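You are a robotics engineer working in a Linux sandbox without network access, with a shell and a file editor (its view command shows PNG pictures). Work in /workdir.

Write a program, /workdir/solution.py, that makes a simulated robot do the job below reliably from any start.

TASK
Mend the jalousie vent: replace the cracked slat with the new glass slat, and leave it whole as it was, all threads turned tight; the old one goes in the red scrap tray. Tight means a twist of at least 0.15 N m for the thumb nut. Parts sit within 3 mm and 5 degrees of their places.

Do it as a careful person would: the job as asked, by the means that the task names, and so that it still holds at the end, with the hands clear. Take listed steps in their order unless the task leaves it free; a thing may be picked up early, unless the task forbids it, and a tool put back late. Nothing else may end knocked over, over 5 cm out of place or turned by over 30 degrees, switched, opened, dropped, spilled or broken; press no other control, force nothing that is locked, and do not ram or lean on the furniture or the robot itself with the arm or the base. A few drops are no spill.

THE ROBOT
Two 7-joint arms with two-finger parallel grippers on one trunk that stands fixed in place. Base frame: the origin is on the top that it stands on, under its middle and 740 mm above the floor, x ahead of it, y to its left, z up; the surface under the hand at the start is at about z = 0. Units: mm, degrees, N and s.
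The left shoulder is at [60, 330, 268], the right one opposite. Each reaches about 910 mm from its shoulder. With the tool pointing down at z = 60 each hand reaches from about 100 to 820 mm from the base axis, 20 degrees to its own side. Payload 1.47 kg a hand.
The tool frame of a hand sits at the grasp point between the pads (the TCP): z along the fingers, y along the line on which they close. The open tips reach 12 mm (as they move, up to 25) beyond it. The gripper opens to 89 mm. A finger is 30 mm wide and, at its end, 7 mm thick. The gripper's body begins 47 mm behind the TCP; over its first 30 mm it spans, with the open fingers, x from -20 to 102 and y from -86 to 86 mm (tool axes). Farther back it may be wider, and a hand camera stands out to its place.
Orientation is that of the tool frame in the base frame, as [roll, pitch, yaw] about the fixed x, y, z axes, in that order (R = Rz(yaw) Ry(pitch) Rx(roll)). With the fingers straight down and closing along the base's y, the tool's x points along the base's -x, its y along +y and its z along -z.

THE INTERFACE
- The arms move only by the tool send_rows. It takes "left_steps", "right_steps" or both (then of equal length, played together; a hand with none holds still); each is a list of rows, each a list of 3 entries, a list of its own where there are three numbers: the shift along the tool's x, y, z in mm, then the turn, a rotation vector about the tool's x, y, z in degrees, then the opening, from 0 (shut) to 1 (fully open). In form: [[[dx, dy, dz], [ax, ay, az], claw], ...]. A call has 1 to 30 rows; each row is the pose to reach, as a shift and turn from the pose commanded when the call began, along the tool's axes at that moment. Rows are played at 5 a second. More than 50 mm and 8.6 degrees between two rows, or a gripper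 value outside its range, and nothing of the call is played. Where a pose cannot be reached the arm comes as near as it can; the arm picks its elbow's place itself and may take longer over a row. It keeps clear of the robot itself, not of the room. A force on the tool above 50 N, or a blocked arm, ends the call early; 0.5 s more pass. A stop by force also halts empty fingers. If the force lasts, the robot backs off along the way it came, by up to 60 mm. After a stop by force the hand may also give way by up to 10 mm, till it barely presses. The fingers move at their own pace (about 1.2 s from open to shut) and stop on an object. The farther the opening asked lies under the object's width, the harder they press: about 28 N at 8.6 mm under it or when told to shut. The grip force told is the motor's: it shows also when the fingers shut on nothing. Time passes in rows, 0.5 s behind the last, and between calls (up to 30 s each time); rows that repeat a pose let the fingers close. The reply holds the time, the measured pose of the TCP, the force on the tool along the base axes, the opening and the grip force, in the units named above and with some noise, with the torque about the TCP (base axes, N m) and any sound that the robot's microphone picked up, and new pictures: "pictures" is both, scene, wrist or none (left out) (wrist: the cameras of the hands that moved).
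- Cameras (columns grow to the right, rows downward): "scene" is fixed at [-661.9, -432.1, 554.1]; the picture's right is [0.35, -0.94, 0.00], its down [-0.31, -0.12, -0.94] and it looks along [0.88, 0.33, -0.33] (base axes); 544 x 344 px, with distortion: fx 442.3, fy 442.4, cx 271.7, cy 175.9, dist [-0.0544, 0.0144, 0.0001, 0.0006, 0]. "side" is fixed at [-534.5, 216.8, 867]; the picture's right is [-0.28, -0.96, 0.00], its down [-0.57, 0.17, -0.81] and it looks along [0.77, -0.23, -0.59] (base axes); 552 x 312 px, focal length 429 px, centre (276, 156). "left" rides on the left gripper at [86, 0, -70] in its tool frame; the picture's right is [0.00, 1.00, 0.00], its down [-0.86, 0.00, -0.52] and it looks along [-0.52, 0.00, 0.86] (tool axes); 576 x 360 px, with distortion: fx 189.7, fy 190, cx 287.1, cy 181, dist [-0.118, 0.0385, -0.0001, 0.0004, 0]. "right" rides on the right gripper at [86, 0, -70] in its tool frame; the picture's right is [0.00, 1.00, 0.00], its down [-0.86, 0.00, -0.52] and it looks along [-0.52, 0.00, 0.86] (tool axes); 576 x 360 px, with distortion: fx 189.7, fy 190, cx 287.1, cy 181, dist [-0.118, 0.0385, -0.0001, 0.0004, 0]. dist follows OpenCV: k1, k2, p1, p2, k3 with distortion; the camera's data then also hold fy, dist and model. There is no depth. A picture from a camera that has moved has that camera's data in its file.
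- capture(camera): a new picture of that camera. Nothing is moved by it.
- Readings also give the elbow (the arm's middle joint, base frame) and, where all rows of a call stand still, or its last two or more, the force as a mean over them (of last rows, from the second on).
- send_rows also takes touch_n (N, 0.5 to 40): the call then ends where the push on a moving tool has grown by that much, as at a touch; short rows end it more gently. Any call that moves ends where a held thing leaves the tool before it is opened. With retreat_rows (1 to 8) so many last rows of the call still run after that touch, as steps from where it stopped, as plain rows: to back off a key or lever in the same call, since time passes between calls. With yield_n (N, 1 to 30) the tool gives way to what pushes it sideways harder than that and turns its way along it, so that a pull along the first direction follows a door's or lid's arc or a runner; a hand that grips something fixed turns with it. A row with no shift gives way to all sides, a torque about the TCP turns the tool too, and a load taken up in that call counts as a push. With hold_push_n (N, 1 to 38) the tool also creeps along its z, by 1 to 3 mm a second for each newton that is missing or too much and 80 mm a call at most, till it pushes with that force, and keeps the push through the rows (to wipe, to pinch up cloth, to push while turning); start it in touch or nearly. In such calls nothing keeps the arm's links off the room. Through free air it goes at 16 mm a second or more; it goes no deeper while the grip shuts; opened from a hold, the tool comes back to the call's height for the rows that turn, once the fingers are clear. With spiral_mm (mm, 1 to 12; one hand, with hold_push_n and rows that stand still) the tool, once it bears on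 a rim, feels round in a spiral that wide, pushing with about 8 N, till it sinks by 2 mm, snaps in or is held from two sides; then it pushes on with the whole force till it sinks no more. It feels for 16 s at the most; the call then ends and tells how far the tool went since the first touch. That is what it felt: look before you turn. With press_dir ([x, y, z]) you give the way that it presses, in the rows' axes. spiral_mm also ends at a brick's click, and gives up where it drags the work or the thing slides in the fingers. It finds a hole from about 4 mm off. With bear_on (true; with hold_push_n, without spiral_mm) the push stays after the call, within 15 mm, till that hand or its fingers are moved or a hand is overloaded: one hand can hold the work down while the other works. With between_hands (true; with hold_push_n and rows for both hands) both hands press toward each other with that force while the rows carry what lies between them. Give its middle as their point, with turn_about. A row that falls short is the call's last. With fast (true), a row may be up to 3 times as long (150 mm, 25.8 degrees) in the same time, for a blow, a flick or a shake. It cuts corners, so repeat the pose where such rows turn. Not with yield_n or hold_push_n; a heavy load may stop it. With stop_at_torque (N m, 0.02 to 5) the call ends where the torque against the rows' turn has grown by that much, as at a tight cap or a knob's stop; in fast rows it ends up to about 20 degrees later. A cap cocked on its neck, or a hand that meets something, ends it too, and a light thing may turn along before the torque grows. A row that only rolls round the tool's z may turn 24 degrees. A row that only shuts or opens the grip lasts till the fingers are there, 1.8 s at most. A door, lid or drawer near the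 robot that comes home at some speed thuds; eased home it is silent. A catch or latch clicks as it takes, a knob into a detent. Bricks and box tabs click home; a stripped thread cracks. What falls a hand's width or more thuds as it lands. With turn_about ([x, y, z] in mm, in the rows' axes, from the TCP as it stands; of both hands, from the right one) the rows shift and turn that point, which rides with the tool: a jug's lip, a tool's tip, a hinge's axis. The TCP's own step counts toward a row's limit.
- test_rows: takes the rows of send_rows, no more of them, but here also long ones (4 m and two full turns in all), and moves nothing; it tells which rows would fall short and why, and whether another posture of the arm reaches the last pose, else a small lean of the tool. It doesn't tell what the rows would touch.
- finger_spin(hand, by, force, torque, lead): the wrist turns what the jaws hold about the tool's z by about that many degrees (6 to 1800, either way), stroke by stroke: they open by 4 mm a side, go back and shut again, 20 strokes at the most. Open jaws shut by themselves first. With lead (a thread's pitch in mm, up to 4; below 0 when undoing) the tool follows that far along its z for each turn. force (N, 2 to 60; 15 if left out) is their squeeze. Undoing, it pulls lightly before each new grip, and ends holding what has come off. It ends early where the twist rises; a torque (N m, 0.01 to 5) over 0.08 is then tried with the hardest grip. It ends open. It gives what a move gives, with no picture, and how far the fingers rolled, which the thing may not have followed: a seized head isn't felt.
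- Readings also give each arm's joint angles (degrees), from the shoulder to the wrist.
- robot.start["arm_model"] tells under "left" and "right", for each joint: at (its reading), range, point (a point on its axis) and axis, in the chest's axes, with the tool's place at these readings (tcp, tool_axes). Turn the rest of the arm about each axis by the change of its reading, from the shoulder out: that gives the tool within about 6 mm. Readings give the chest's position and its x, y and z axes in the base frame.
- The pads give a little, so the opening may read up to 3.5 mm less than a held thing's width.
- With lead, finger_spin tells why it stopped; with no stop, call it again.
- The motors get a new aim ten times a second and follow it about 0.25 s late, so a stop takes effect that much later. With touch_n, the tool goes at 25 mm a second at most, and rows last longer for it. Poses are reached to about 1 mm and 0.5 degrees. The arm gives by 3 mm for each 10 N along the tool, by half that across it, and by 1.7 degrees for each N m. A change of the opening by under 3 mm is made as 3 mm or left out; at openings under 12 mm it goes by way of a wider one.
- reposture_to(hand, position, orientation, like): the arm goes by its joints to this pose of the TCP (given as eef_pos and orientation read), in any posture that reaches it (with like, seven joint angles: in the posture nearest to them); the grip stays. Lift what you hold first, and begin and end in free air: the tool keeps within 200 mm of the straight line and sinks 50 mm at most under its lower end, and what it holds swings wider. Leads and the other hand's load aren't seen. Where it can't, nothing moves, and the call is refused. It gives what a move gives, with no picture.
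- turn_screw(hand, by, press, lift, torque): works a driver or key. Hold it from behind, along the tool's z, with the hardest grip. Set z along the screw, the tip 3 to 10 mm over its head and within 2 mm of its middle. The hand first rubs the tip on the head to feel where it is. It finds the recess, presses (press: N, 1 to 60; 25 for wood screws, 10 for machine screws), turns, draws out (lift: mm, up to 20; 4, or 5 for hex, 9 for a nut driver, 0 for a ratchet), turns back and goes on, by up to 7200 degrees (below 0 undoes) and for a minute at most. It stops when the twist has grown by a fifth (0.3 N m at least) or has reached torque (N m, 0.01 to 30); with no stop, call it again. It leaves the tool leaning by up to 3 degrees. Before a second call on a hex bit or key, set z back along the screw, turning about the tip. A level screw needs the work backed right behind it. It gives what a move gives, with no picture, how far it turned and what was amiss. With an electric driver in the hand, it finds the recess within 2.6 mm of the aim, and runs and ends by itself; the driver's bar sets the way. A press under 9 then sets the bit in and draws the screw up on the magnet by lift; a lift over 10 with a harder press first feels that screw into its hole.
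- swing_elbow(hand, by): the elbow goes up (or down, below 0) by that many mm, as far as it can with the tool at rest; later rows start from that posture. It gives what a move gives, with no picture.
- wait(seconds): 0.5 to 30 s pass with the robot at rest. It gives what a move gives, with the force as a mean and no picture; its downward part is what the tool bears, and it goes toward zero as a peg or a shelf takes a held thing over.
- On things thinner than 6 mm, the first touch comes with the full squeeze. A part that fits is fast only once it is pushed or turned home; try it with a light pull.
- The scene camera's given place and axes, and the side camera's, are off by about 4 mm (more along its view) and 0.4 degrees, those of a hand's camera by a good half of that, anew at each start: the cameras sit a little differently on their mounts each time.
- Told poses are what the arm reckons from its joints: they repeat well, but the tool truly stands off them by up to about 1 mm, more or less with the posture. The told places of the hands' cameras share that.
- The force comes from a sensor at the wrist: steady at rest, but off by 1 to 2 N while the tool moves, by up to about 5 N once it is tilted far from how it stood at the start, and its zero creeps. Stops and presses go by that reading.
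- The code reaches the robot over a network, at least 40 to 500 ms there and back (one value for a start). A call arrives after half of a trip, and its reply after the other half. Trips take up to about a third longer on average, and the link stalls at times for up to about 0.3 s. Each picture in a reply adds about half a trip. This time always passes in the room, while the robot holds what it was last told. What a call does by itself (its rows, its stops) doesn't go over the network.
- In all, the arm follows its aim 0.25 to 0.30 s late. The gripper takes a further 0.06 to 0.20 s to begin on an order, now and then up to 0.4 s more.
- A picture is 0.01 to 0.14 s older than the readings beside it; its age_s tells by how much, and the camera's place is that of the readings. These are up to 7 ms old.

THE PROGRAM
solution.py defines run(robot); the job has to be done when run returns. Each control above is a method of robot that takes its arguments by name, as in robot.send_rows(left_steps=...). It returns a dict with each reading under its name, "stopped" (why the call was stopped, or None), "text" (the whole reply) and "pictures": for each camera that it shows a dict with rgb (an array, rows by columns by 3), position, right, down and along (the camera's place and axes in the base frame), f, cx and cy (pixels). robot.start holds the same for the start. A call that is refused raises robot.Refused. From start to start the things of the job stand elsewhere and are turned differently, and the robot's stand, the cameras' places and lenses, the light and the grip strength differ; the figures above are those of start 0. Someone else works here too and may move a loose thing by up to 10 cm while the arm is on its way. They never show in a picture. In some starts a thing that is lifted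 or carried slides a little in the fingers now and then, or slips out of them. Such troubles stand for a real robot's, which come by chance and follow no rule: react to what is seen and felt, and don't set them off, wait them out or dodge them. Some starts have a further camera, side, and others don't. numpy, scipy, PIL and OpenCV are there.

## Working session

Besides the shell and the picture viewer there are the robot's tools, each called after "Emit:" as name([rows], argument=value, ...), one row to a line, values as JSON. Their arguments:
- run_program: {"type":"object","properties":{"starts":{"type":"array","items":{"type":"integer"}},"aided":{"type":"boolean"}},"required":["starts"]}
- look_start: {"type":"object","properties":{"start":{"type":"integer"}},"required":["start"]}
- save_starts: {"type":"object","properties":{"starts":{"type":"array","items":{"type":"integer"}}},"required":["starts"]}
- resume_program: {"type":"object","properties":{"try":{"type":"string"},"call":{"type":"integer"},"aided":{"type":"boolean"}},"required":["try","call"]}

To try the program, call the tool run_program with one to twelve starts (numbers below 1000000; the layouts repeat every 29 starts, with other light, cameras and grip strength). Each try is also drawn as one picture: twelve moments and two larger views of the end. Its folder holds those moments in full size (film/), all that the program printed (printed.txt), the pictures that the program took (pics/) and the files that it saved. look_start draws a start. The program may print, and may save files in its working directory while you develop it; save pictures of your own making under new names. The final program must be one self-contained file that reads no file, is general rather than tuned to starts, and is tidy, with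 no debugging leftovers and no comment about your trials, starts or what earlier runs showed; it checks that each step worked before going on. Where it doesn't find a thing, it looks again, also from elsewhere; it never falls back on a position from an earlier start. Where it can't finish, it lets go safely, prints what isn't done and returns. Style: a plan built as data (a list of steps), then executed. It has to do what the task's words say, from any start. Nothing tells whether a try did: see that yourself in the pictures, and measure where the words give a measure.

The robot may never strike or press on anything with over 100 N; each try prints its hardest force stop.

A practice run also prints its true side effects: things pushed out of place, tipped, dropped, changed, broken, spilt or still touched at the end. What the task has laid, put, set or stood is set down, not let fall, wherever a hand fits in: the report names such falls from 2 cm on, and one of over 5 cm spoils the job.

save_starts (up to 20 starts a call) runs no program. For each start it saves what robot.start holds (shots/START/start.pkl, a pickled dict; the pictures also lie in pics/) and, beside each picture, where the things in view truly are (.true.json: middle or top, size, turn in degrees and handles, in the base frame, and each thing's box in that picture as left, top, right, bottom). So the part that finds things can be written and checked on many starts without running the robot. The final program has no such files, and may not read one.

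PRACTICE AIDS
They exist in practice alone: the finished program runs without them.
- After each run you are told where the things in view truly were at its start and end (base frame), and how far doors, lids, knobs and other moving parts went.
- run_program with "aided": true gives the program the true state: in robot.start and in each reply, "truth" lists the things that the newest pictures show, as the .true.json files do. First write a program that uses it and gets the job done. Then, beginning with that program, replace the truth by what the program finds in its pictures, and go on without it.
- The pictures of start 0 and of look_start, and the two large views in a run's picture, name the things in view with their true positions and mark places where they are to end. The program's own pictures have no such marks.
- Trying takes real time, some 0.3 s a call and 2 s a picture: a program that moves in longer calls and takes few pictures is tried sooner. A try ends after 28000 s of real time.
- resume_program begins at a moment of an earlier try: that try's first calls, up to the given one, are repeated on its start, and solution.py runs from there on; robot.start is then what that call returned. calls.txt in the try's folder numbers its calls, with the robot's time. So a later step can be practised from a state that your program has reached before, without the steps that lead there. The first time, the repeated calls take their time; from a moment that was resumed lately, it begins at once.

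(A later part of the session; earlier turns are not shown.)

View /workdir/view/m.png

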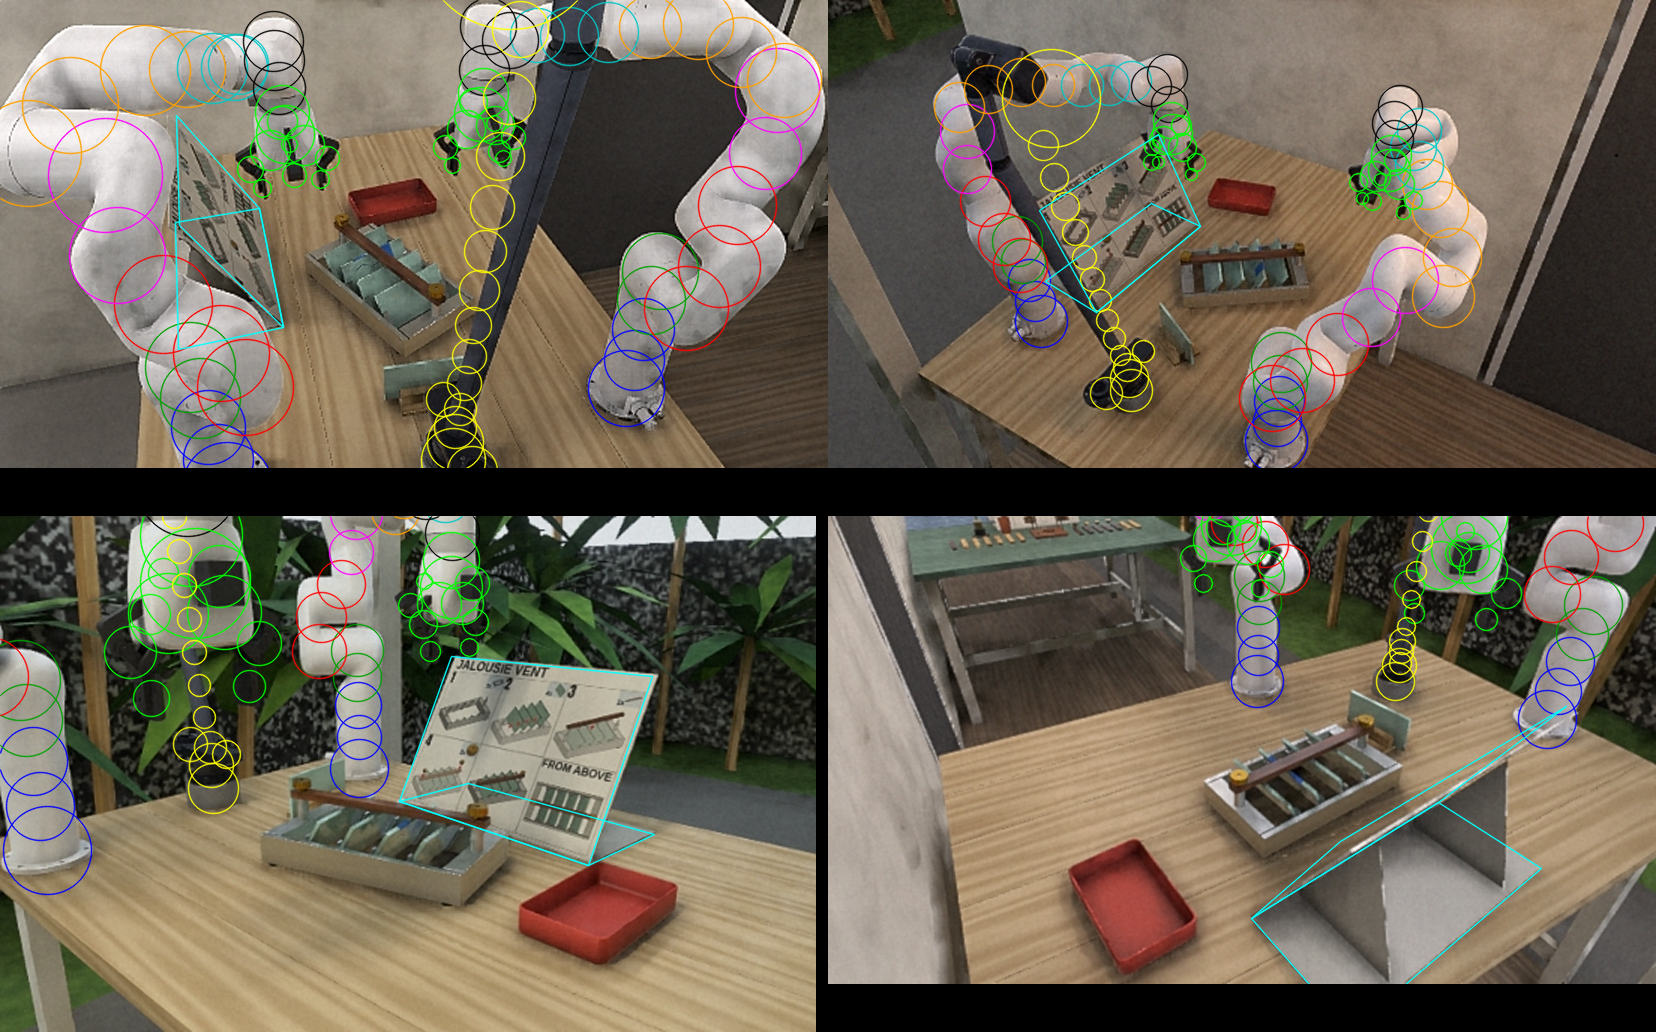

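```bash
cd /workdir && ls && ls src dev runs && cat src/00_head.py src/10_geometry.py
```

```text
dev
lay.py
lay2.py
pics
runs
shots
solution.py
src
start0
view
dev:
arm0.py
carve.py
e1.py
e2.py
e3.py
e4.py
kin_test.py
lib0.py
lib1.py
mont.py

runs:
003_start0
004_start0
005_start0
006_start0
006_start15

src:
00_head.py
10_geometry.py
"""Mend the jalousie vent: swap the cracked slat for the new one and fasten the keeper bar again."""
import itertools
import math

import cv2
import numpy as np
from scipy import ndimage
from scipy.optimize import least_squares
from scipy.spatial.transform import Rotation


# ---------------------------------------------------------------- geometry

UP = np.array([0.0, 0.0, 1.0])


def vec(*values):
    return np.array(values, float)


def unit(v):
    return v / np.linalg.norm(v, axis=-1, keepdims=True)


def wrap(angle, period=360.0):
    return (angle + period / 2) % period - period / 2


def heading(v):
    return math.degrees(math.atan2(v[1], v[0]))


def shift(x=0.0, y=0.0, z=0.0):
    pose = np.eye(4)
    pose[:3, 3] = x, y, z
    return pose


def turn(x=0.0, y=0.0, z=0.0):
    """The pose that turns by a rotation vector, in degrees."""
    pose = np.eye(4)
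    pose[:3, :3] = cv2.Rodrigues(np.radians(vec(x, y, z)))[0]
    return pose


def flat(x, y, yaw, z=0.0):
    return shift(x, y, z) @ turn(z=yaw)


def nudge(six):
    return shift(*six[:3]) @ turn(*six[3:])


def six_of(pose):
    return np.r_[pose[:3, 3], Rotation.from_matrix(pose[:3, :3]).as_rotvec(degrees=True)]


def inverse(pose):
    return np.linalg.inv(pose)


def carry(pose, points):
    return np.asarray(points, float) @ pose[:3, :3].T + pose[:3, 3]


def raised(pose, height):
    return shift(z=height) @ pose


def yaw_of(pose):
    return heading(pose[:3, 0])


def between(start, end, most_mm, most_degrees):
    """Evenly spaced poses on the straight way from start to end, without the start."""
    step = six_of(inverse(start) @ end)
    count = max(1, math.ceil(np.linalg.norm(step[:3]) / most_mm), math.ceil(np.linalg.norm(step[3:]) / most_degrees))
    return [start @ nudge(step * k / count) for k in range(1, count + 1)]


def lattice(xs, ys, zs):
    return np.array(list(itertools.product(np.atleast_1d(xs), np.atleast_1d(ys), np.atleast_1d(zs))), float)


DOWN = turn(x=180)
```

```bash
cd /workdir && cat dev/lib1.py dev/arm0.py dev/mont.py lay2.py && python3 lay2.py
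```

```text
import math, time, pickle
import numpy as np, cv2
from scipy.spatial.transform import Rotation as Rot
def rz(a): return Rot.from_euler('z',a,degrees=True).as_matrix()
def ry(a): return Rot.from_euler('y',a,degrees=True).as_matrix()
def rx(a): return Rot.from_euler('x',a,degrees=True).as_matrix()
def down(yaw): return rz(yaw)@np.diag([1.,-1,-1])
A=lambda *x:np.array(x,float)
class B:
    def __init__(s,robot):
        s.r=robot; s.last=dict(robot.start); s.grip={h:min(89,s.last[h+'_finger_gap']) for h in('left','right')}; s.log=[]
        s.cmd={h:s.pose(h) for h in('left','right')}; s.trace=[]; s.t0=time.time()
    def pose(s,h):
        return np.array(s.last[h+'_eef_pos'],float),Rot.from_euler('xyz',s.last[h+'_orientation'],degrees=True).as_matrix()
    def show(s,h,tag=''):
        l=s.last; p,R=s.pose(h); pc,Rc=s.cmd[h]
        e=Rot.from_matrix(R@Rc.T).as_rotvec(degrees=True)
        extra=[x for x in l['text'].split('\n') if not x.startswith(('left_','right_','chest','time_s','stopped','right j','left j'))]
        if tag: print(tag,'t%.0f/%.0f'%(l['time_s'],time.time()-s.t0),l[h+'_eef_pos'],'e',(p-pc).round(1),e.round(1),'F',l[h+'_wrist_force'],'M',l[h+'_moment'],'g',l[h+'_finger_gap'],l[h+'_grip_force'],'J7',l[h+'_joint angles'][6],(l.get('stopped') or '')[:90],extra or '')
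    def send(s,h,poses,tag='',**kw):
        p0,R0=s.cmd[h]
        rows=[[list(map(float,R0.T@(p-p0))),list(map(float,Rot.from_matrix(R0.T@R).as_rotvec(degrees=True))),float(g/89)] for p,R,g in poses]
        return s.raw(h,rows,tag,**kw)
    def raw(s,h,rows,tag='',**kw):
        p0,R0=s.cmd[h]; q0=s.last[h+'_joint angles']
        rep=s.r.send_rows(**{h+'_steps':rows},**kw); s.last.update(rep); s.grip[h]=rows[-1][2]*89
        s.cmd[h]=(p0+R0@A(*rows[-1][0]),R0@Rot.from_rotvec(rows[-1][1],degrees=True).as_matrix())
        if rep['stopped'] or 'hold_push_n' in kw or 'yield_n' in kw: s.cmd[h]=s.pose(h)
        s.trace.append(dict(h=h,q0=q0,p0=p0,R0=R0,rows=rows,kw=kw,rep={k:v for k,v in rep.items() if k not in('pictures','truth')}))
        s.show(h,tag); return rep
    def go(s,h,p=None,R=None,g=None,step=45,astep=8.4,hold=0,tag='',**kw):
        p0,R0=s.cmd[h]
        R=R0 if R is None else R; p=p0 if p is None else np.array(p,float); g=s.grip[h] if g is None else g
        d=p-p0; w=Rot.from_matrix(R0.T@R).as_rotvec()
        n=max(1,math.ceil(np.linalg.norm(d)/step),math.ceil(np.degrees(np.linalg.norm(w))/astep)); n=min(n,30-hold)
        P=[(p0+d*k/n,R0@Rot.from_rotvec(w*k/n).as_matrix(),g) for k in range(1,n+1)]
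        return s.send(h,P+[P[-1]]*hold,tag,**kw)
    def wait(s,h,t,tag=''):
        s.last.update(s.r.wait(seconds=t)); s.show(h,tag)
    def snap(s,cam,tag=''):
        rep=s.r.capture(camera=cam); p=rep['pictures'][cam]
        s.log.append(dict(tag=tag,cam=cam,pic=p,truth=rep.get('truth'),read={k:v for k,v in s.last.items() if k.startswith(('left','right','time'))}))
        pickle.dump(s.log,open('log.pkl','wb')); pickle.dump(s.trace,open('trace.pkl','wb'))
        return rep
def tru(rep,*names):
    print('   T',[(t['name'][:7],t.get('centre'),t['yaw'],t.get('tilt')) for t in rep.get('truth') or [] if t['name'] in names])
class Arm:
    def __init__(self, start, hand):
        model = start["arm_model"][hand]
        chest = np.eye(4)
        chest[:3, :3], chest[:3, 3] = np.array(start["chest axes"]).T, start["chest position"]
        self.limits = np.array(model["range"])
        self.points = carry(chest, model["point"])
        self.axes = unit(np.array(model["axis"]) @ chest[:3, :3].T)
        tool = np.eye(4)
        tool[:3, :3], tool[:3, 3] = np.array(model["tool_axes"]).T, model["tcp"]
        links = self.links(-np.array([model["at"]]))[0]
        self.tool = links[7] @ chest @ tool
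        self.points = np.array([carry(links[i], self.points[i]) for i in range(7)])
        self.axes = np.array([links[i][:3, :3] @ self.axes[i] for i in range(7)])
    def links(self, joints):
        rot = Rotation.from_rotvec((np.radians(joints)[..., None] * self.axes).reshape(-1, 3)).as_matrix().reshape(-1, 7, 3, 3)
        step = np.tile(np.eye(4), (len(rot), 8, 1, 1))
        step[:, 1:, :3, :3] = rot
        step[:, 1:, :3, 3] = self.points - np.einsum("njab,jb->nja", rot, self.points)
        for i in range(2, 8):
            step[:, i] = step[:, i - 1] @ step[:, i]
        return step
import sys,pickle,cv2,numpy as np
def mont(ims,cols,out,labels=None):
    ims=[i.copy() for i in ims]
    if labels:
        for i,l in zip(ims,labels): cv2.putText(i,str(l),(5,22),0,0.7,(0,255,255),2)
    H=max(i.shape[0] for i in ims);W=max(i.shape[1] for i in ims)
    ims=[cv2.copyMakeBorder(i,0,H-i.shape[0],0,W-i.shape[1],0) for i in ims]
    while len(ims)%cols: ims.append(np.zeros_like(ims[0]))
    cv2.imwrite(out,np.vstack([np.hstack(ims[i:i+cols]) for i in range(0,len(ims),cols)]))
if __name__=='__main__':
    L=pickle.load(open(sys.argv[1]+'/log.pkl','rb'))
    sc=float(sys.argv[2]); cols=int(sys.argv[3]); sel=sys.argv[4:]
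    L=[l for l in L if not sel or l['tag'] in sel]
    mont([cv2.resize(l['pic']['rgb'][:,:,::-1],None,fx=sc,fy=sc,interpolation=cv2.INTER_CUBIC) for l in L],cols,'view/m.png',[l['tag'] for l in L])
import json,glob,sys,pickle,numpy as np
def truth(s):
    th={}
    for f in glob.glob(f'shots/{s}/pics/*.true.json'):
        for t in json.load(open(f))['things']:
            c=t.get('centre',t.get('top'))
            th[(t['name'],tuple(c))]=t
    return list(th.values())
if __name__=='__main__':
  for s in range(29):
    th=truth(s)
    st=pickle.load(open(f'shots/{s}/start.pkl','rb'))
    g=lambda n:[t for t in th if t['name']==n]
    fr=g('jalousie frame')[0]; a=np.radians(fr['yaw']); u=np.array([np.cos(a),np.sin(a)])
    cr=g('cracked slat')[0]
    new=[t for t in g('glass slat') if t['tilt']<10]
    lf=g('leaflet'); tr=g('red scrap tray')
    f=lambda t:(tuple(int(v) for v in t[0].get('centre',t[0].get('top'))[:2]),int(t[0]['yaw'])) if t else None
    print(s,'fr',f([fr]),fr['size'],'cr u=%.0f'%((np.array(cr['centre'][:2])-fr['centre'][:2])@u),'new',f(new),'leaf',f(lf),'tray',f(tr),list(st['pictures']),[int(v) for v in st['left_eef_pos']],[int(v) for v in st['right_eef_pos']], sorted(set(t['name'] for t in th)-{'jalousie frame','glass slat','cracked slat','keeper bar','leaflet','red scrap tray','scrap tray','slat holder','thumb nut'}))
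0 fr ((419, -4), 24) [320.0, 180.0, 106.0] cr u=29 new ((145, -6), -5) leaf ((590, 310), 1) tray ((708, -91), 5) ['scene', 'right', 'left', 'side'] [436, 154, 272] [424, -185, 268] []
1 fr ((491, -16), -10) [320.0, 180.0, 106.0] cr u=29 new ((205, -60), 34) leaf ((551, 236), 3) tray ((890, 70), 30) ['scene', 'right', 'left', 'side'] [414, 204, 309] [549, -329, 309] []
2 fr ((437, -142), -39) [320.0, 180.0, 106.0] cr u=29 new ((223, -28), -35) leaf ((625, 40), -38) tray ((759, -334), -39) ['scene', 'right', 'left', 'side'] [389, 38, 332] [346, -307, 333] []
3 fr ((305, -164), -60) [320.0, 180.0, 106.0] cr u=29 new ((150, 34), -42) leaf ((553, -61), -45) tray ((572, -539), -79) ['scene', 'right', 'left', 'side'] [462, -24, 341] [438, -480, 367] []
4 fr ((554, -101), -8) [320.0, 180.0, 106.0] cr u=29 new ((246, -72), -5) leaf ((446, 296), -5) tray ((871, 157), 6) ['scene', 'right', 'left', 'side'] [519, 116, 325] [665, -330, 215] []
5 fr ((419, -171), -56) [320.0, 180.0, 106.0] cr u=29 new ((121, 81), 28) leaf ((480, 189), 12) tray ((797, -93), -28) ['scene', 'right', 'left', 'side'] [385, 69, 362] [665, -330, 216] []
6 fr ((473, -148), -16) [320.0, 180.0, 106.0] cr u=29 new ((173, 84), -22) leaf ((504, 163), 4) tray ((827, -26), 11) ['scene', 'right', 'left', 'side'] [316, 46, 371] [665, -329, 216] []
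7 fr ((489, -53), -39) [320.0, 180.0, 106.0] cr u=29 new ((173, -27), -12) leaf ((481, 330), -1) tray ((807, 185), -18) ['scene', 'right', 'left', 'side'] [358, 158, 316] [410, -214, 322] []
8 fr ((209, -184), -70) [320.0, 180.0, 106.0] cr u=29 new ((115, 123), -32) leaf ((521, -44), -30) tray ((470, -468), -59) ['scene', 'right', 'left', 'side'] [316, -47, 367] [408, -500, 355] []
9 fr ((389, -187), -36) [320.0, 180.0, 106.0] cr u=29 new ((173, -47), -33) leaf ((551, 15), -44) tray ((692, -393), -66) ['scene', 'right', 'left', 'side'] [462, -12, 325] [375, -425, 369] []
10 fr ((439, -31), -53) [320.0, 180.0, 106.0] cr u=29 new ((166, -11), -26) leaf ((377, 316), -5) tray ((735, 146), 16) ['scene', 'right', 'left', 'side'] [432, 165, 297] [549, -330, 298] []
11 fr ((302, 193), -31) [320.0, 180.0, 106.0] cr u=29 new ((326, 430), -121) leaf ((646, 151), -102) tray ((464, -277), -125) ['scene', 'right', 'left', 'side'] [392, 392, 281] [462, 16, 306] []
12 fr ((328, -150), -68) [320.0, 180.0, 106.0] cr u=29 new ((134, 4), -54) leaf ((487, 195), -49) tray ((587, -352), -35) ['scene', 'right', 'left', 'side'] [462, -6, 361] [347, -350, 335] []
13 fr ((494, 3), -27) [320.0, 180.0, 106.0] cr u=30 new ((179, 86), 3) leaf ((546, 328), 4) tray ((853, 166), 3) ['scene', 'right', 'left', 'side'] [351, 172, 346] [366, -139, 320] []
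14 fr ((453, -86), -34) [320.0, 180.0, 106.0] cr u=29 new ((57, 159), 28) leaf ((402, 298), -15) tray ((784, 64), 12) ['scene', 'right', 'left', 'side'] [454, 89, 274] [434, -330, 274] []
15 fr ((452, 4), 14) [320.0, 180.0, 106.0] cr u=29 new ((202, 93), 10) leaf ((486, 310), -6) tray ((776, 42), 177) ['scene', 'right', 'left', 'side'] [422, 188, 292] [549, -330, 292] []
16 fr ((517, -89), 36) [320.0, 180.0, 106.0] cr u=29 new ((259, -38), -9) leaf ((479, 323), -2) tray ((910, 147), -36) ['scene', 'right', 'left', 'side'] [373, 117, 320] [410, -213, 294] []
17 fr ((383, -306), -23) [320.0, 180.0, 106.0] cr u=29 new ((187, -31), -31) leaf ((544, 22), -43) tray ((654, -466), -54) ['scene', 'right', 'left', 'side'] [490, -29, 297] [374, -519, 339] []
18 fr ((374, -17), 5) [320.0, 180.0, 106.0] cr u=29 new ((135, 11), -23) leaf ((431, 112), -165) tray ((784, 128), -9) ['scene', 'right', 'left', 'side'] [433, 163, 273] [360, -154, 369] []
19 fr ((275, 207), -76) [320.0, 180.0, 106.0] cr u=29 new ((251, 518), -126) leaf ((618, 180), -90) tray ((291, -231), -104) ['scene', 'right', 'left', 'side'] [463, 477, 295] [387, 55, 336] []
20 fr ((269, -152), -94) [320.0, 180.0, 106.0] cr u=29 new ((61, 131), -61) leaf ((582, 55), -41) tray ((577, -332), -13) ['scene', 'right', 'left', 'side'] [316, -48, 372] [373, -489, 372] []
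21 fr ((642, -34), 66) [320.0, 180.0, 106.0] cr u=29 new ((195, -77), -24) leaf ((629, 326), -5) tray ((873, 4), 3) ['scene', 'right', 'left', 'side'] [355, 163, 355] [425, -247, 275] []
22 fr ((379, -154), -34) [320.0, 180.0, 106.0] cr u=29 new ((164, 81), -59) leaf ((588, 32), -42) tray ((606, -483), -67) ['scene', 'right', 'left', 'side'] [389, -39, 331] [385, -471, 301] []
23 fr ((390, -175), -64) [320.0, 180.0, 106.0] cr u=29 new ((196, 65), -75) leaf ((594, 29), -39) tray ((636, -478), -8) ['scene', 'right', 'left', 'side'] [462, -23, 288] [438, -447, 267] []
24 fr ((468, -82), 25) [320.0, 180.0, 106.0] cr u=29 new ((211, 59), 18) leaf ((510, 266), -19) tray ((884, 169), -13) ['scene', 'right', 'left', 'side'] [431, 167, 285] [385, -256, 307] []
25 fr ((513, -67), -33) [320.0, 180.0, 106.0] cr u=30 new ((219, -47), -31) leaf ((567, 299), -11) tray ((817, 12), -8) ['scene', 'right', 'left', 'side'] [370, 127, 361] [398, -236, 277] []
26 fr ((464, 1), 45) [320.0, 180.0, 106.0] cr u=30 new ((207, 94), -33) leaf ((617, 308), -2) tray ((885, -65), -23) ['scene', 'right', 'left', 'side'] [367, 136, 345] [350, -175, 349] []
27 fr ((592, -13), -34) [320.0, 180.0, 106.0] cr u=30 new ((283, 173), 31) leaf ((606, 281), 1) tray ((881, 31), -8) ['scene', 'right', 'left', 'side'] [365, 142, 312] [356, -162, 356] []
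28 fr ((529, -68), -32) [320.0, 180.0, 106.0] cr u=29 new ((216, 38), -28) leaf ((626, 324), -6) tray ((845, 54), 11) ['scene', 'right', 'left', 'side'] [374, 114, 363] [418, -197, 308] []
```

View /workdir/start0/pics/000_side.png

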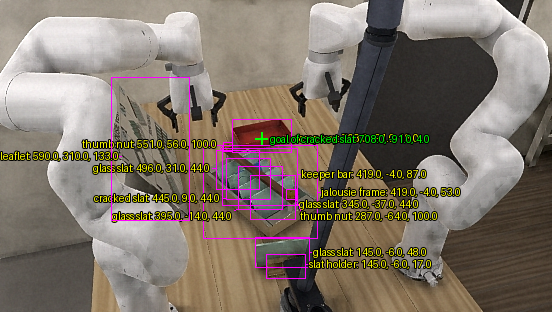

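```bash
cd /workdir && python3 -c "
import pickle
for r in ['003_start0','004_start0','005_start0','006_start0','006_start15']:
    L=pickle.load(open('runs/'+r+'/log.pkl','rb')); print(r,[(l['tag'],l['cam'][0]) for l in L])
" && python3 dev/mont.py runs/003_start0 1 3 && cat dev/e4.py
```

```text
003_start0 [('a', 'r'), ('b', 'r'), ('c', 'r'), ('d', 'r'), ('e', 'r'), ('f', 'r'), ('g', 'r'), ('h', 'r'), ('i', 'r'), ('j', 'r'), ('k', 'r')]
004_start0 [('shut', 'r'), ('g28', 'r'), ('a', 'r'), ('b', 'r'), ('s0', 'r'), ('s1', 'r'), ('s2', 'r')]
005_start0 [('a', 'r'), ('b', 'r'), ('c', 'r'), ('s0', 'r'), ('s1', 'r'), ('s2', 'r'), ('s3', 'r'), ('s4', 'r'), ('s5', 'r'), ('s6', 'r'), ('s7', 'r'), ('s8', 'r'), ('d', 'r')]
006_start0 [('n0_hi', 'r'), ('n0_a', 'r'), ('n0_b', 'r'), ('n0_c', 'r'), ('n0_off', 'r'), ('n0_set', 'r'), ('n1_hi', 'r'), ('n1_a', 'r'), ('n1_b', 'r'), ('n1_c', 'r'), ('n1_off', 'r'), ('n1_set', 'r'), ('bar_a', 'r'), ('bar_h', 'r'), ('bar_g', 'r'), ('bar_up', 'r'), ('bar_set', 'r'), ('bar_hole', 'r'), ('stud', 'r'), ('sl_a', 'r'), ('sl_b', 'r'), ('sl_g', 'r'), ('sl_out', 'r'), ('tr_a', 'r'), ('tr_b', 'r'), ('tr_b', 's'), ('tr_c', 'r'), ('slot1', 'r'), ('slot2', 'r'), ('slot3', 'r'), ('slot4', 'r'), ('slot5', 'r'), ('new_a', 'r'), ('new_b', 'r'), ('new_g', 'r'), ('new_up', 'r'), ('ins_a', 'r'), ('ins_b', 'r'), ('ins_c', 'r'), ('bar_over', 'r'), ('bar_in', 'r'), ('n0_over', 'r'), ('n0_on', 'r'), ('n0_t', 'r'), ('n0_t', 'r'), ('n0_t', 'r'), ('n0_t', 'r'), ('n0_t', 'r'), ('n1_over', 'r'), ('n1_on', 'r'), ('n1_t', 'r'), ('n1_t', 'r'), ('n1_t', 'r'), ('n1_t', 'r'), ('n1_t', 'r'), ('n1_t', 'r'), ('end', 'r')]
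006_start15 [('n0_hi', 'r'), ('n0_a', 'r'), ('n0_b', 'r'), ('n0_c', 'r'), ('n0_off', 'r'), ('n0_set', 'r'), ('n1_hi', 'r'), ('n1_a', 'r'), ('n1_b', 'r'), ('n1_c', 'r'), ('n1_off', 'r'), ('n1_set', 'r'), ('bar_a', 'r'), ('bar_h', 'r'), ('bar_g', 'r'), ('bar_up', 'r'), ('bar_set', 'r'), ('bar_hole', 'r'), ('stud', 'r'), ('sl_a', 'r'), ('sl_b', 'r'), ('sl_g', 'r'), ('sl_out', 'r'), ('tr_a', 'r'), ('tr_b', 'r'), ('tr_b', 's'), ('tr_c', 'r'), ('slot1', 'r'), ('slot2', 'r'), ('slot3', 'r'), ('slot4', 'r'), ('slot5', 'r'), ('new_a', 'r'), ('new_b', 'r'), ('new_g', 'r'), ('new_up', 'r'), ('ins_a', 'r'), ('ins_b', 'r'), ('ins_c', 'r'), ('bar_over', 'r'), ('bar_in', 'r'), ('n0_over', 'r'), ('n0_on', 'r'), ('n0_t', 'r'), ('n0_t', 'r'), ('n0_t', 'r'), ('n0_t', 'r'), ('n0_t', 'r'), ('n0_t', 'r'), ('n1_over', 'r'), ('n1_on', 'r'), ('n1_t', 'r'), ('n1_t', 'r'), ('n1_t', 'r'), ('n1_t', 'r'), ('n1_t', 'r'), ('n1_t', 'r'), ('end', 'r')]
def run(robot):
    b=B(robot); h='right'
    tr=robot.start['truth']
    nuts=sorted([A(*t['centre']) for t in tr if t['name']=='thumb nut'],key=lambda p:p[0])
    c=(nuts[0]+nuts[1])/2; c[2]=0; d=nuts[1]-nuts[0]; yaw=math.degrees(math.atan2(d[1],d[0])); F=rz(yaw)
    P=lambda u,v,z:c+F@A(u,v,z)
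    new=[t for t in tr if t['name']=='glass slat' and t['tilt']<5][0]; tray=[t for t in tr if t['name']=='red scrap tray'][0]
    b.go('left',[300,300,420],None)
    up=A(0,0,1)
    spots=[A(300,-200,0),A(370,-300,0)]
    def stroke(turn,lead,g,tag='',**kw):
        n=math.ceil(abs(turn)/24)
        rows=[[[0,0,0],[0,0,0],g/89]]+[[[0,0,lead*turn*k/n/360],[0,0,turn*k/n],g/89] for k in range(1,n+1)]
        return b.raw(h,rows,tag,**kw)
    def back(turn,tag=''):
        n=math.ceil(abs(turn)/24)
        b.raw(h,[[[0,0,0],[0,0,0],36/89]]+[[[0,0,0],[0,0,turn*k/n],36/89] for k in range(1,n+1)],tag)
    for i,u in enumerate((-145,145)):
        b.go(h,P(u,0,180),down(35),g=50); b.snap(h,'n%d_hi'%i)
        b.go(h,P(u,0,120),tag='at')
        if i==0:
            for k in range(3): b.wait(h,0.5,'w')
            for dy in (0.5,0.5,-0.5,-0.5): b.go(h,b.cmd[h][0]+A(0,dy,0),tag='dy%.1f'%dy)
        b.snap(h,'n%d_a'%i); back(132); b.snap(h,'n%d_b'%i)
        for k in range(9):
            stroke(-264,1,20,'st' if k in(0,8) else '')
            if k==0: b.snap(h,'n%d_c'%i)
            if k<8: back(264)
        b.go(h,b.cmd[h][0]+up*15,touch_n=5,step=3,tag='pull')
        b.go(h,b.cmd[h][0]+up*30,down(35)); tru(b.snap(h,'n%d_off'%i),'thumb nut','jalousie frame')
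        b.go(h,spots[i]+up*170); b.go(h,spots[i]+up*36); b.go(h,spots[i]+up*22,touch_n=3,step=3,tag='set')
        b.go(h,g=45); b.snap(h,'n%d_set'%i); b.go(h,spots[i]+up*170)
    b.go(h,P(0,0,150),down(yaw),g=40); b.snap(h,'bar_a')
    b.go(h,P(-145,0,135)); b.snap(h,'bar_h')
    b.go(h,P(0,0,140)); b.go(h,P(0,0,108),touch_n=4,tag='bar'); b.go(h,g=10,tag='grip'); b.snap(h,'bar_g')
    b.go(h,P(0,0,135),step=5,tag='lift'); b.snap(h,'bar_up'); b.go(h,P(0,0,170))
    bs=P(40,-150,0) if c[1]<-2 else P(0,-160,0)
    b.go(h,bs+up*170); b.go(h,bs+up*36); b.go(h,bs+up*22,touch_n=3,step=3,tag='set'); b.go(h,g=40); b.snap(h,'bar_set'); b.go(h,bs+up*170)
    b.go(h,bs+F@A(-150,0,170)); b.go(h,bs+F@A(-150,0,70)); b.snap(h,'bar_hole'); b.go(h,bs+F@A(-150,0,170))
    b.go(h,P(-145,0,140),down(yaw+90)); b.snap(h,'stud')
    Rs=F@ry(31); zs=Rs[:,2]; cs=P(28.8,0,44.3)
    Rg=Rs@down(90)
    b.go(h,cs+zs*110,Rg,g=22); b.snap(h,'sl_a')
    b.go(h,cs+zs*40,touch_n=4,step=5,tag='sl'); b.snap(h,'sl_b'); b.go(h,g=0,tag='grip'); b.snap(h,'sl_g')
    b.go(h,cs+zs*115,step=8,tag='out'); tru(b.snap(h,'sl_out'),'cracked slat','jalousie frame'); b.go(h,b.cmd[h][0]+up*80)
    tc=A(*tray['top']); ty=(tray['yaw']+90)%180-90; Ft=rz(ty); Rt=Ft@ry(-55); zt=Rt[:,2]
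    e=tc+Ft@A(42,0,2.5)
    b.go(h,e+zt*77.5+up*120,Rt@down(90)); b.snap(h,'tr_a'); b.go(h,e+zt*77.5+up*20); b.go(h,e+zt*77.5-up*3,touch_n=3,step=3,tag='tray')
    b.snap(h,'tr_b'); b.snap('side','tr_b'); b.go(h,g=14,tag='open'); b.go(h,b.cmd[h][0]+zt*30,step=4,tag='back'); tru(b.snap(h,'tr_c'),'cracked slat'); b.go(h,b.cmd[h][0]+up*150)
    b.go(h,P(0,0,230),down(yaw+90),g=89); b.go(h,P(60,0,125)); b.snap(h,'slot1')
    b.go(h,P(70,-30,125),down(yaw+90)); b.snap(h,'slot2'); b.go(h,P(70,-60,140),Rs@down(90)); b.snap(h,'slot3')
    b.go(h,cs+zs*90,Rg); b.snap(h,'slot4'); b.go(h,P(-20,0,130),down(yaw)); b.snap(h,'slot5'); b.go(h,P(-20,0,200))
    nc=A(*new['centre']); nc[2]=47.5
    b.go(h,nc+up*150,down(new['yaw']+90),g=25); b.snap(h,'new_a'); b.go(h,nc+up*60); b.go(h,nc+up*40,touch_n=4,step=5,tag='new'); b.snap(h,'new_b'); b.go(h,g=0,tag='grip'); b.snap(h,'new_g')
    b.go(h,nc+up*80,step=10,tag='up'); b.go(h,nc+up*170); b.snap(h,'new_up')
    b.go(h,cs+zs*115+up*70,Rg); b.go(h,cs+zs*115); b.snap(h,'ins_a')
    b.go(h,cs+zs*36,touch_n=5,step=4,tag='ins'); tru(b.snap(h,'ins_b'),'glass slat')
    b.go(h,g=22); b.go(h,cs+zs*110,step=15); tru(b.snap(h,'ins_c'),'glass slat'); b.go(h,b.cmd[h][0]+up*50)
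    b.go(h,bs+up*170,down(yaw),g=40); b.go(h,bs+up*27.5); b.go(h,g=10,tag='grip'); b.go(h,bs+up*170); b.go(h,P(0,0,170)); b.go(h,P(0,0,140),hold=2,tag='over'); b.snap(h,'bar_over')
    b.go(h,P(0,0,105),touch_n=5,step=3,tag='bar in'); tru(b.snap(h,'bar_in'),'keeper bar','jalousie frame'); b.go(h,g=40); b.go(h,P(0,0,170))
    for i,u in enumerate((-145,145)):
        b.go(h,spots[i]+up*170,down(35),g=45); b.go(h,spots[i]+up*28); b.go(h,g=20,tag='grip'); b.go(h,spots[i]+up*170)
        b.go(h,P(u,0,170),down(-60)); b.go(h,P(u,0,142),down(-60),hold=2); b.snap(h,'n%d_over'%i)
        b.go(h,P(u,0,120),touch_n=3,step=2,tag='nut on'); tru(b.snap(h,'n%d_on'%i),'thumb nut')
        b.raw(h,[[[0,0,0],[0,0,37/2*k],20/89] for k in (1,2)])
        for k in range(11):
            rep=stroke(264,1,20,'st',stop_at_torque=0.2)
            tru(b.snap(h,'n%d_t'%i),'thumb nut','jalousie frame') if k in (0,1,7,8,9,10) else 0
            if rep['stopped']: break
            back(-264)
        b.wait(h,0.5,'w'); b.go(h,g=45,tag='open'); b.go(h,P(u,0,170),tag='up')
    b.go(h,P(0,0,250),down(35)); b.snap(h,'end')
```

View /workdir/view/m.png

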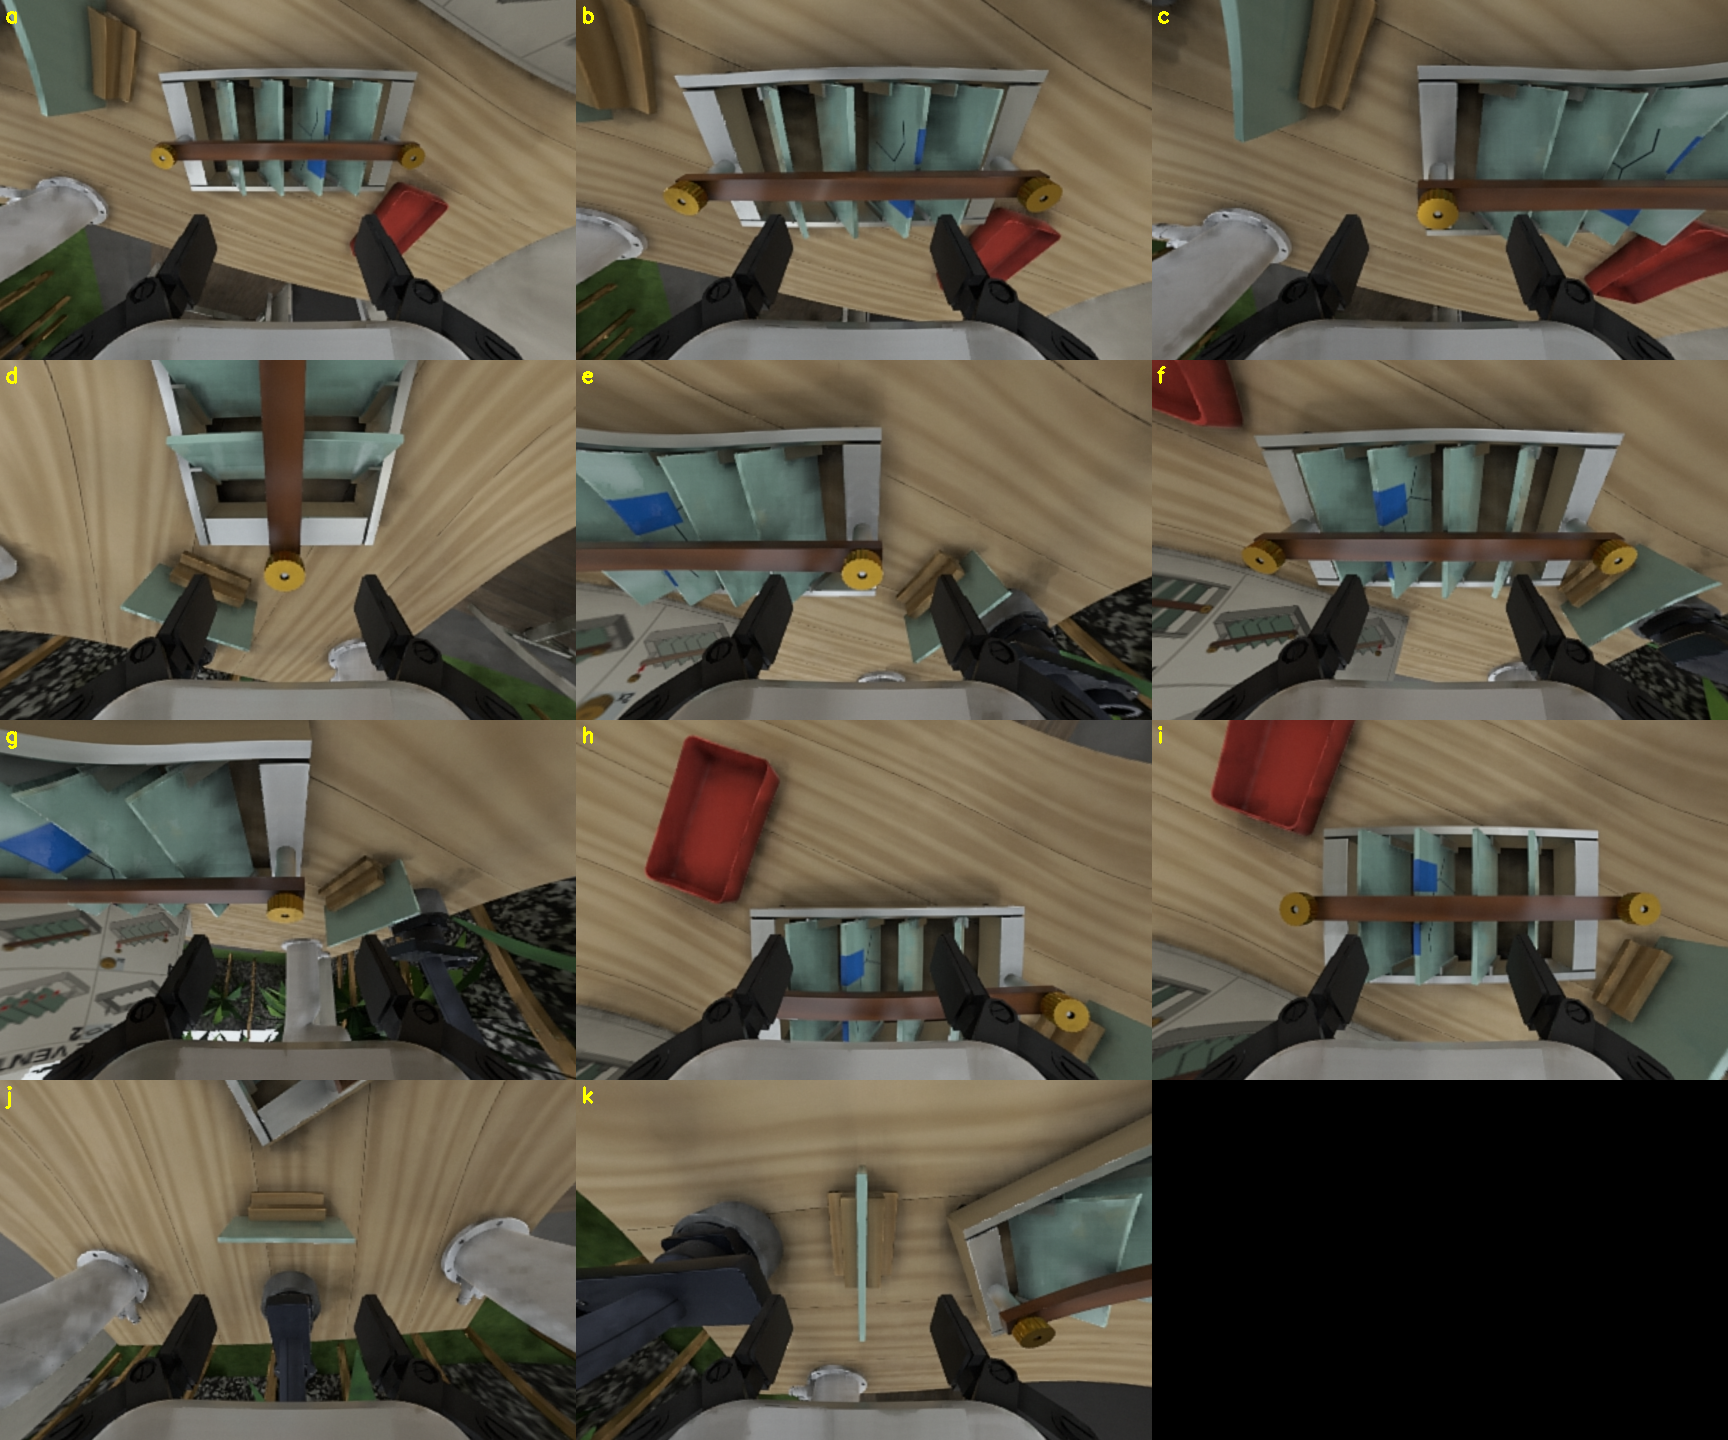

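```bash
cd /workdir && python3 dev/mont.py runs/006_start15 1 3 n0_a n0_off bar_a bar_g bar_hole stud sl_g sl_out slot1 slot2 slot3 slot4 slot5 new_up n0_over
```

```text
(no output)
```

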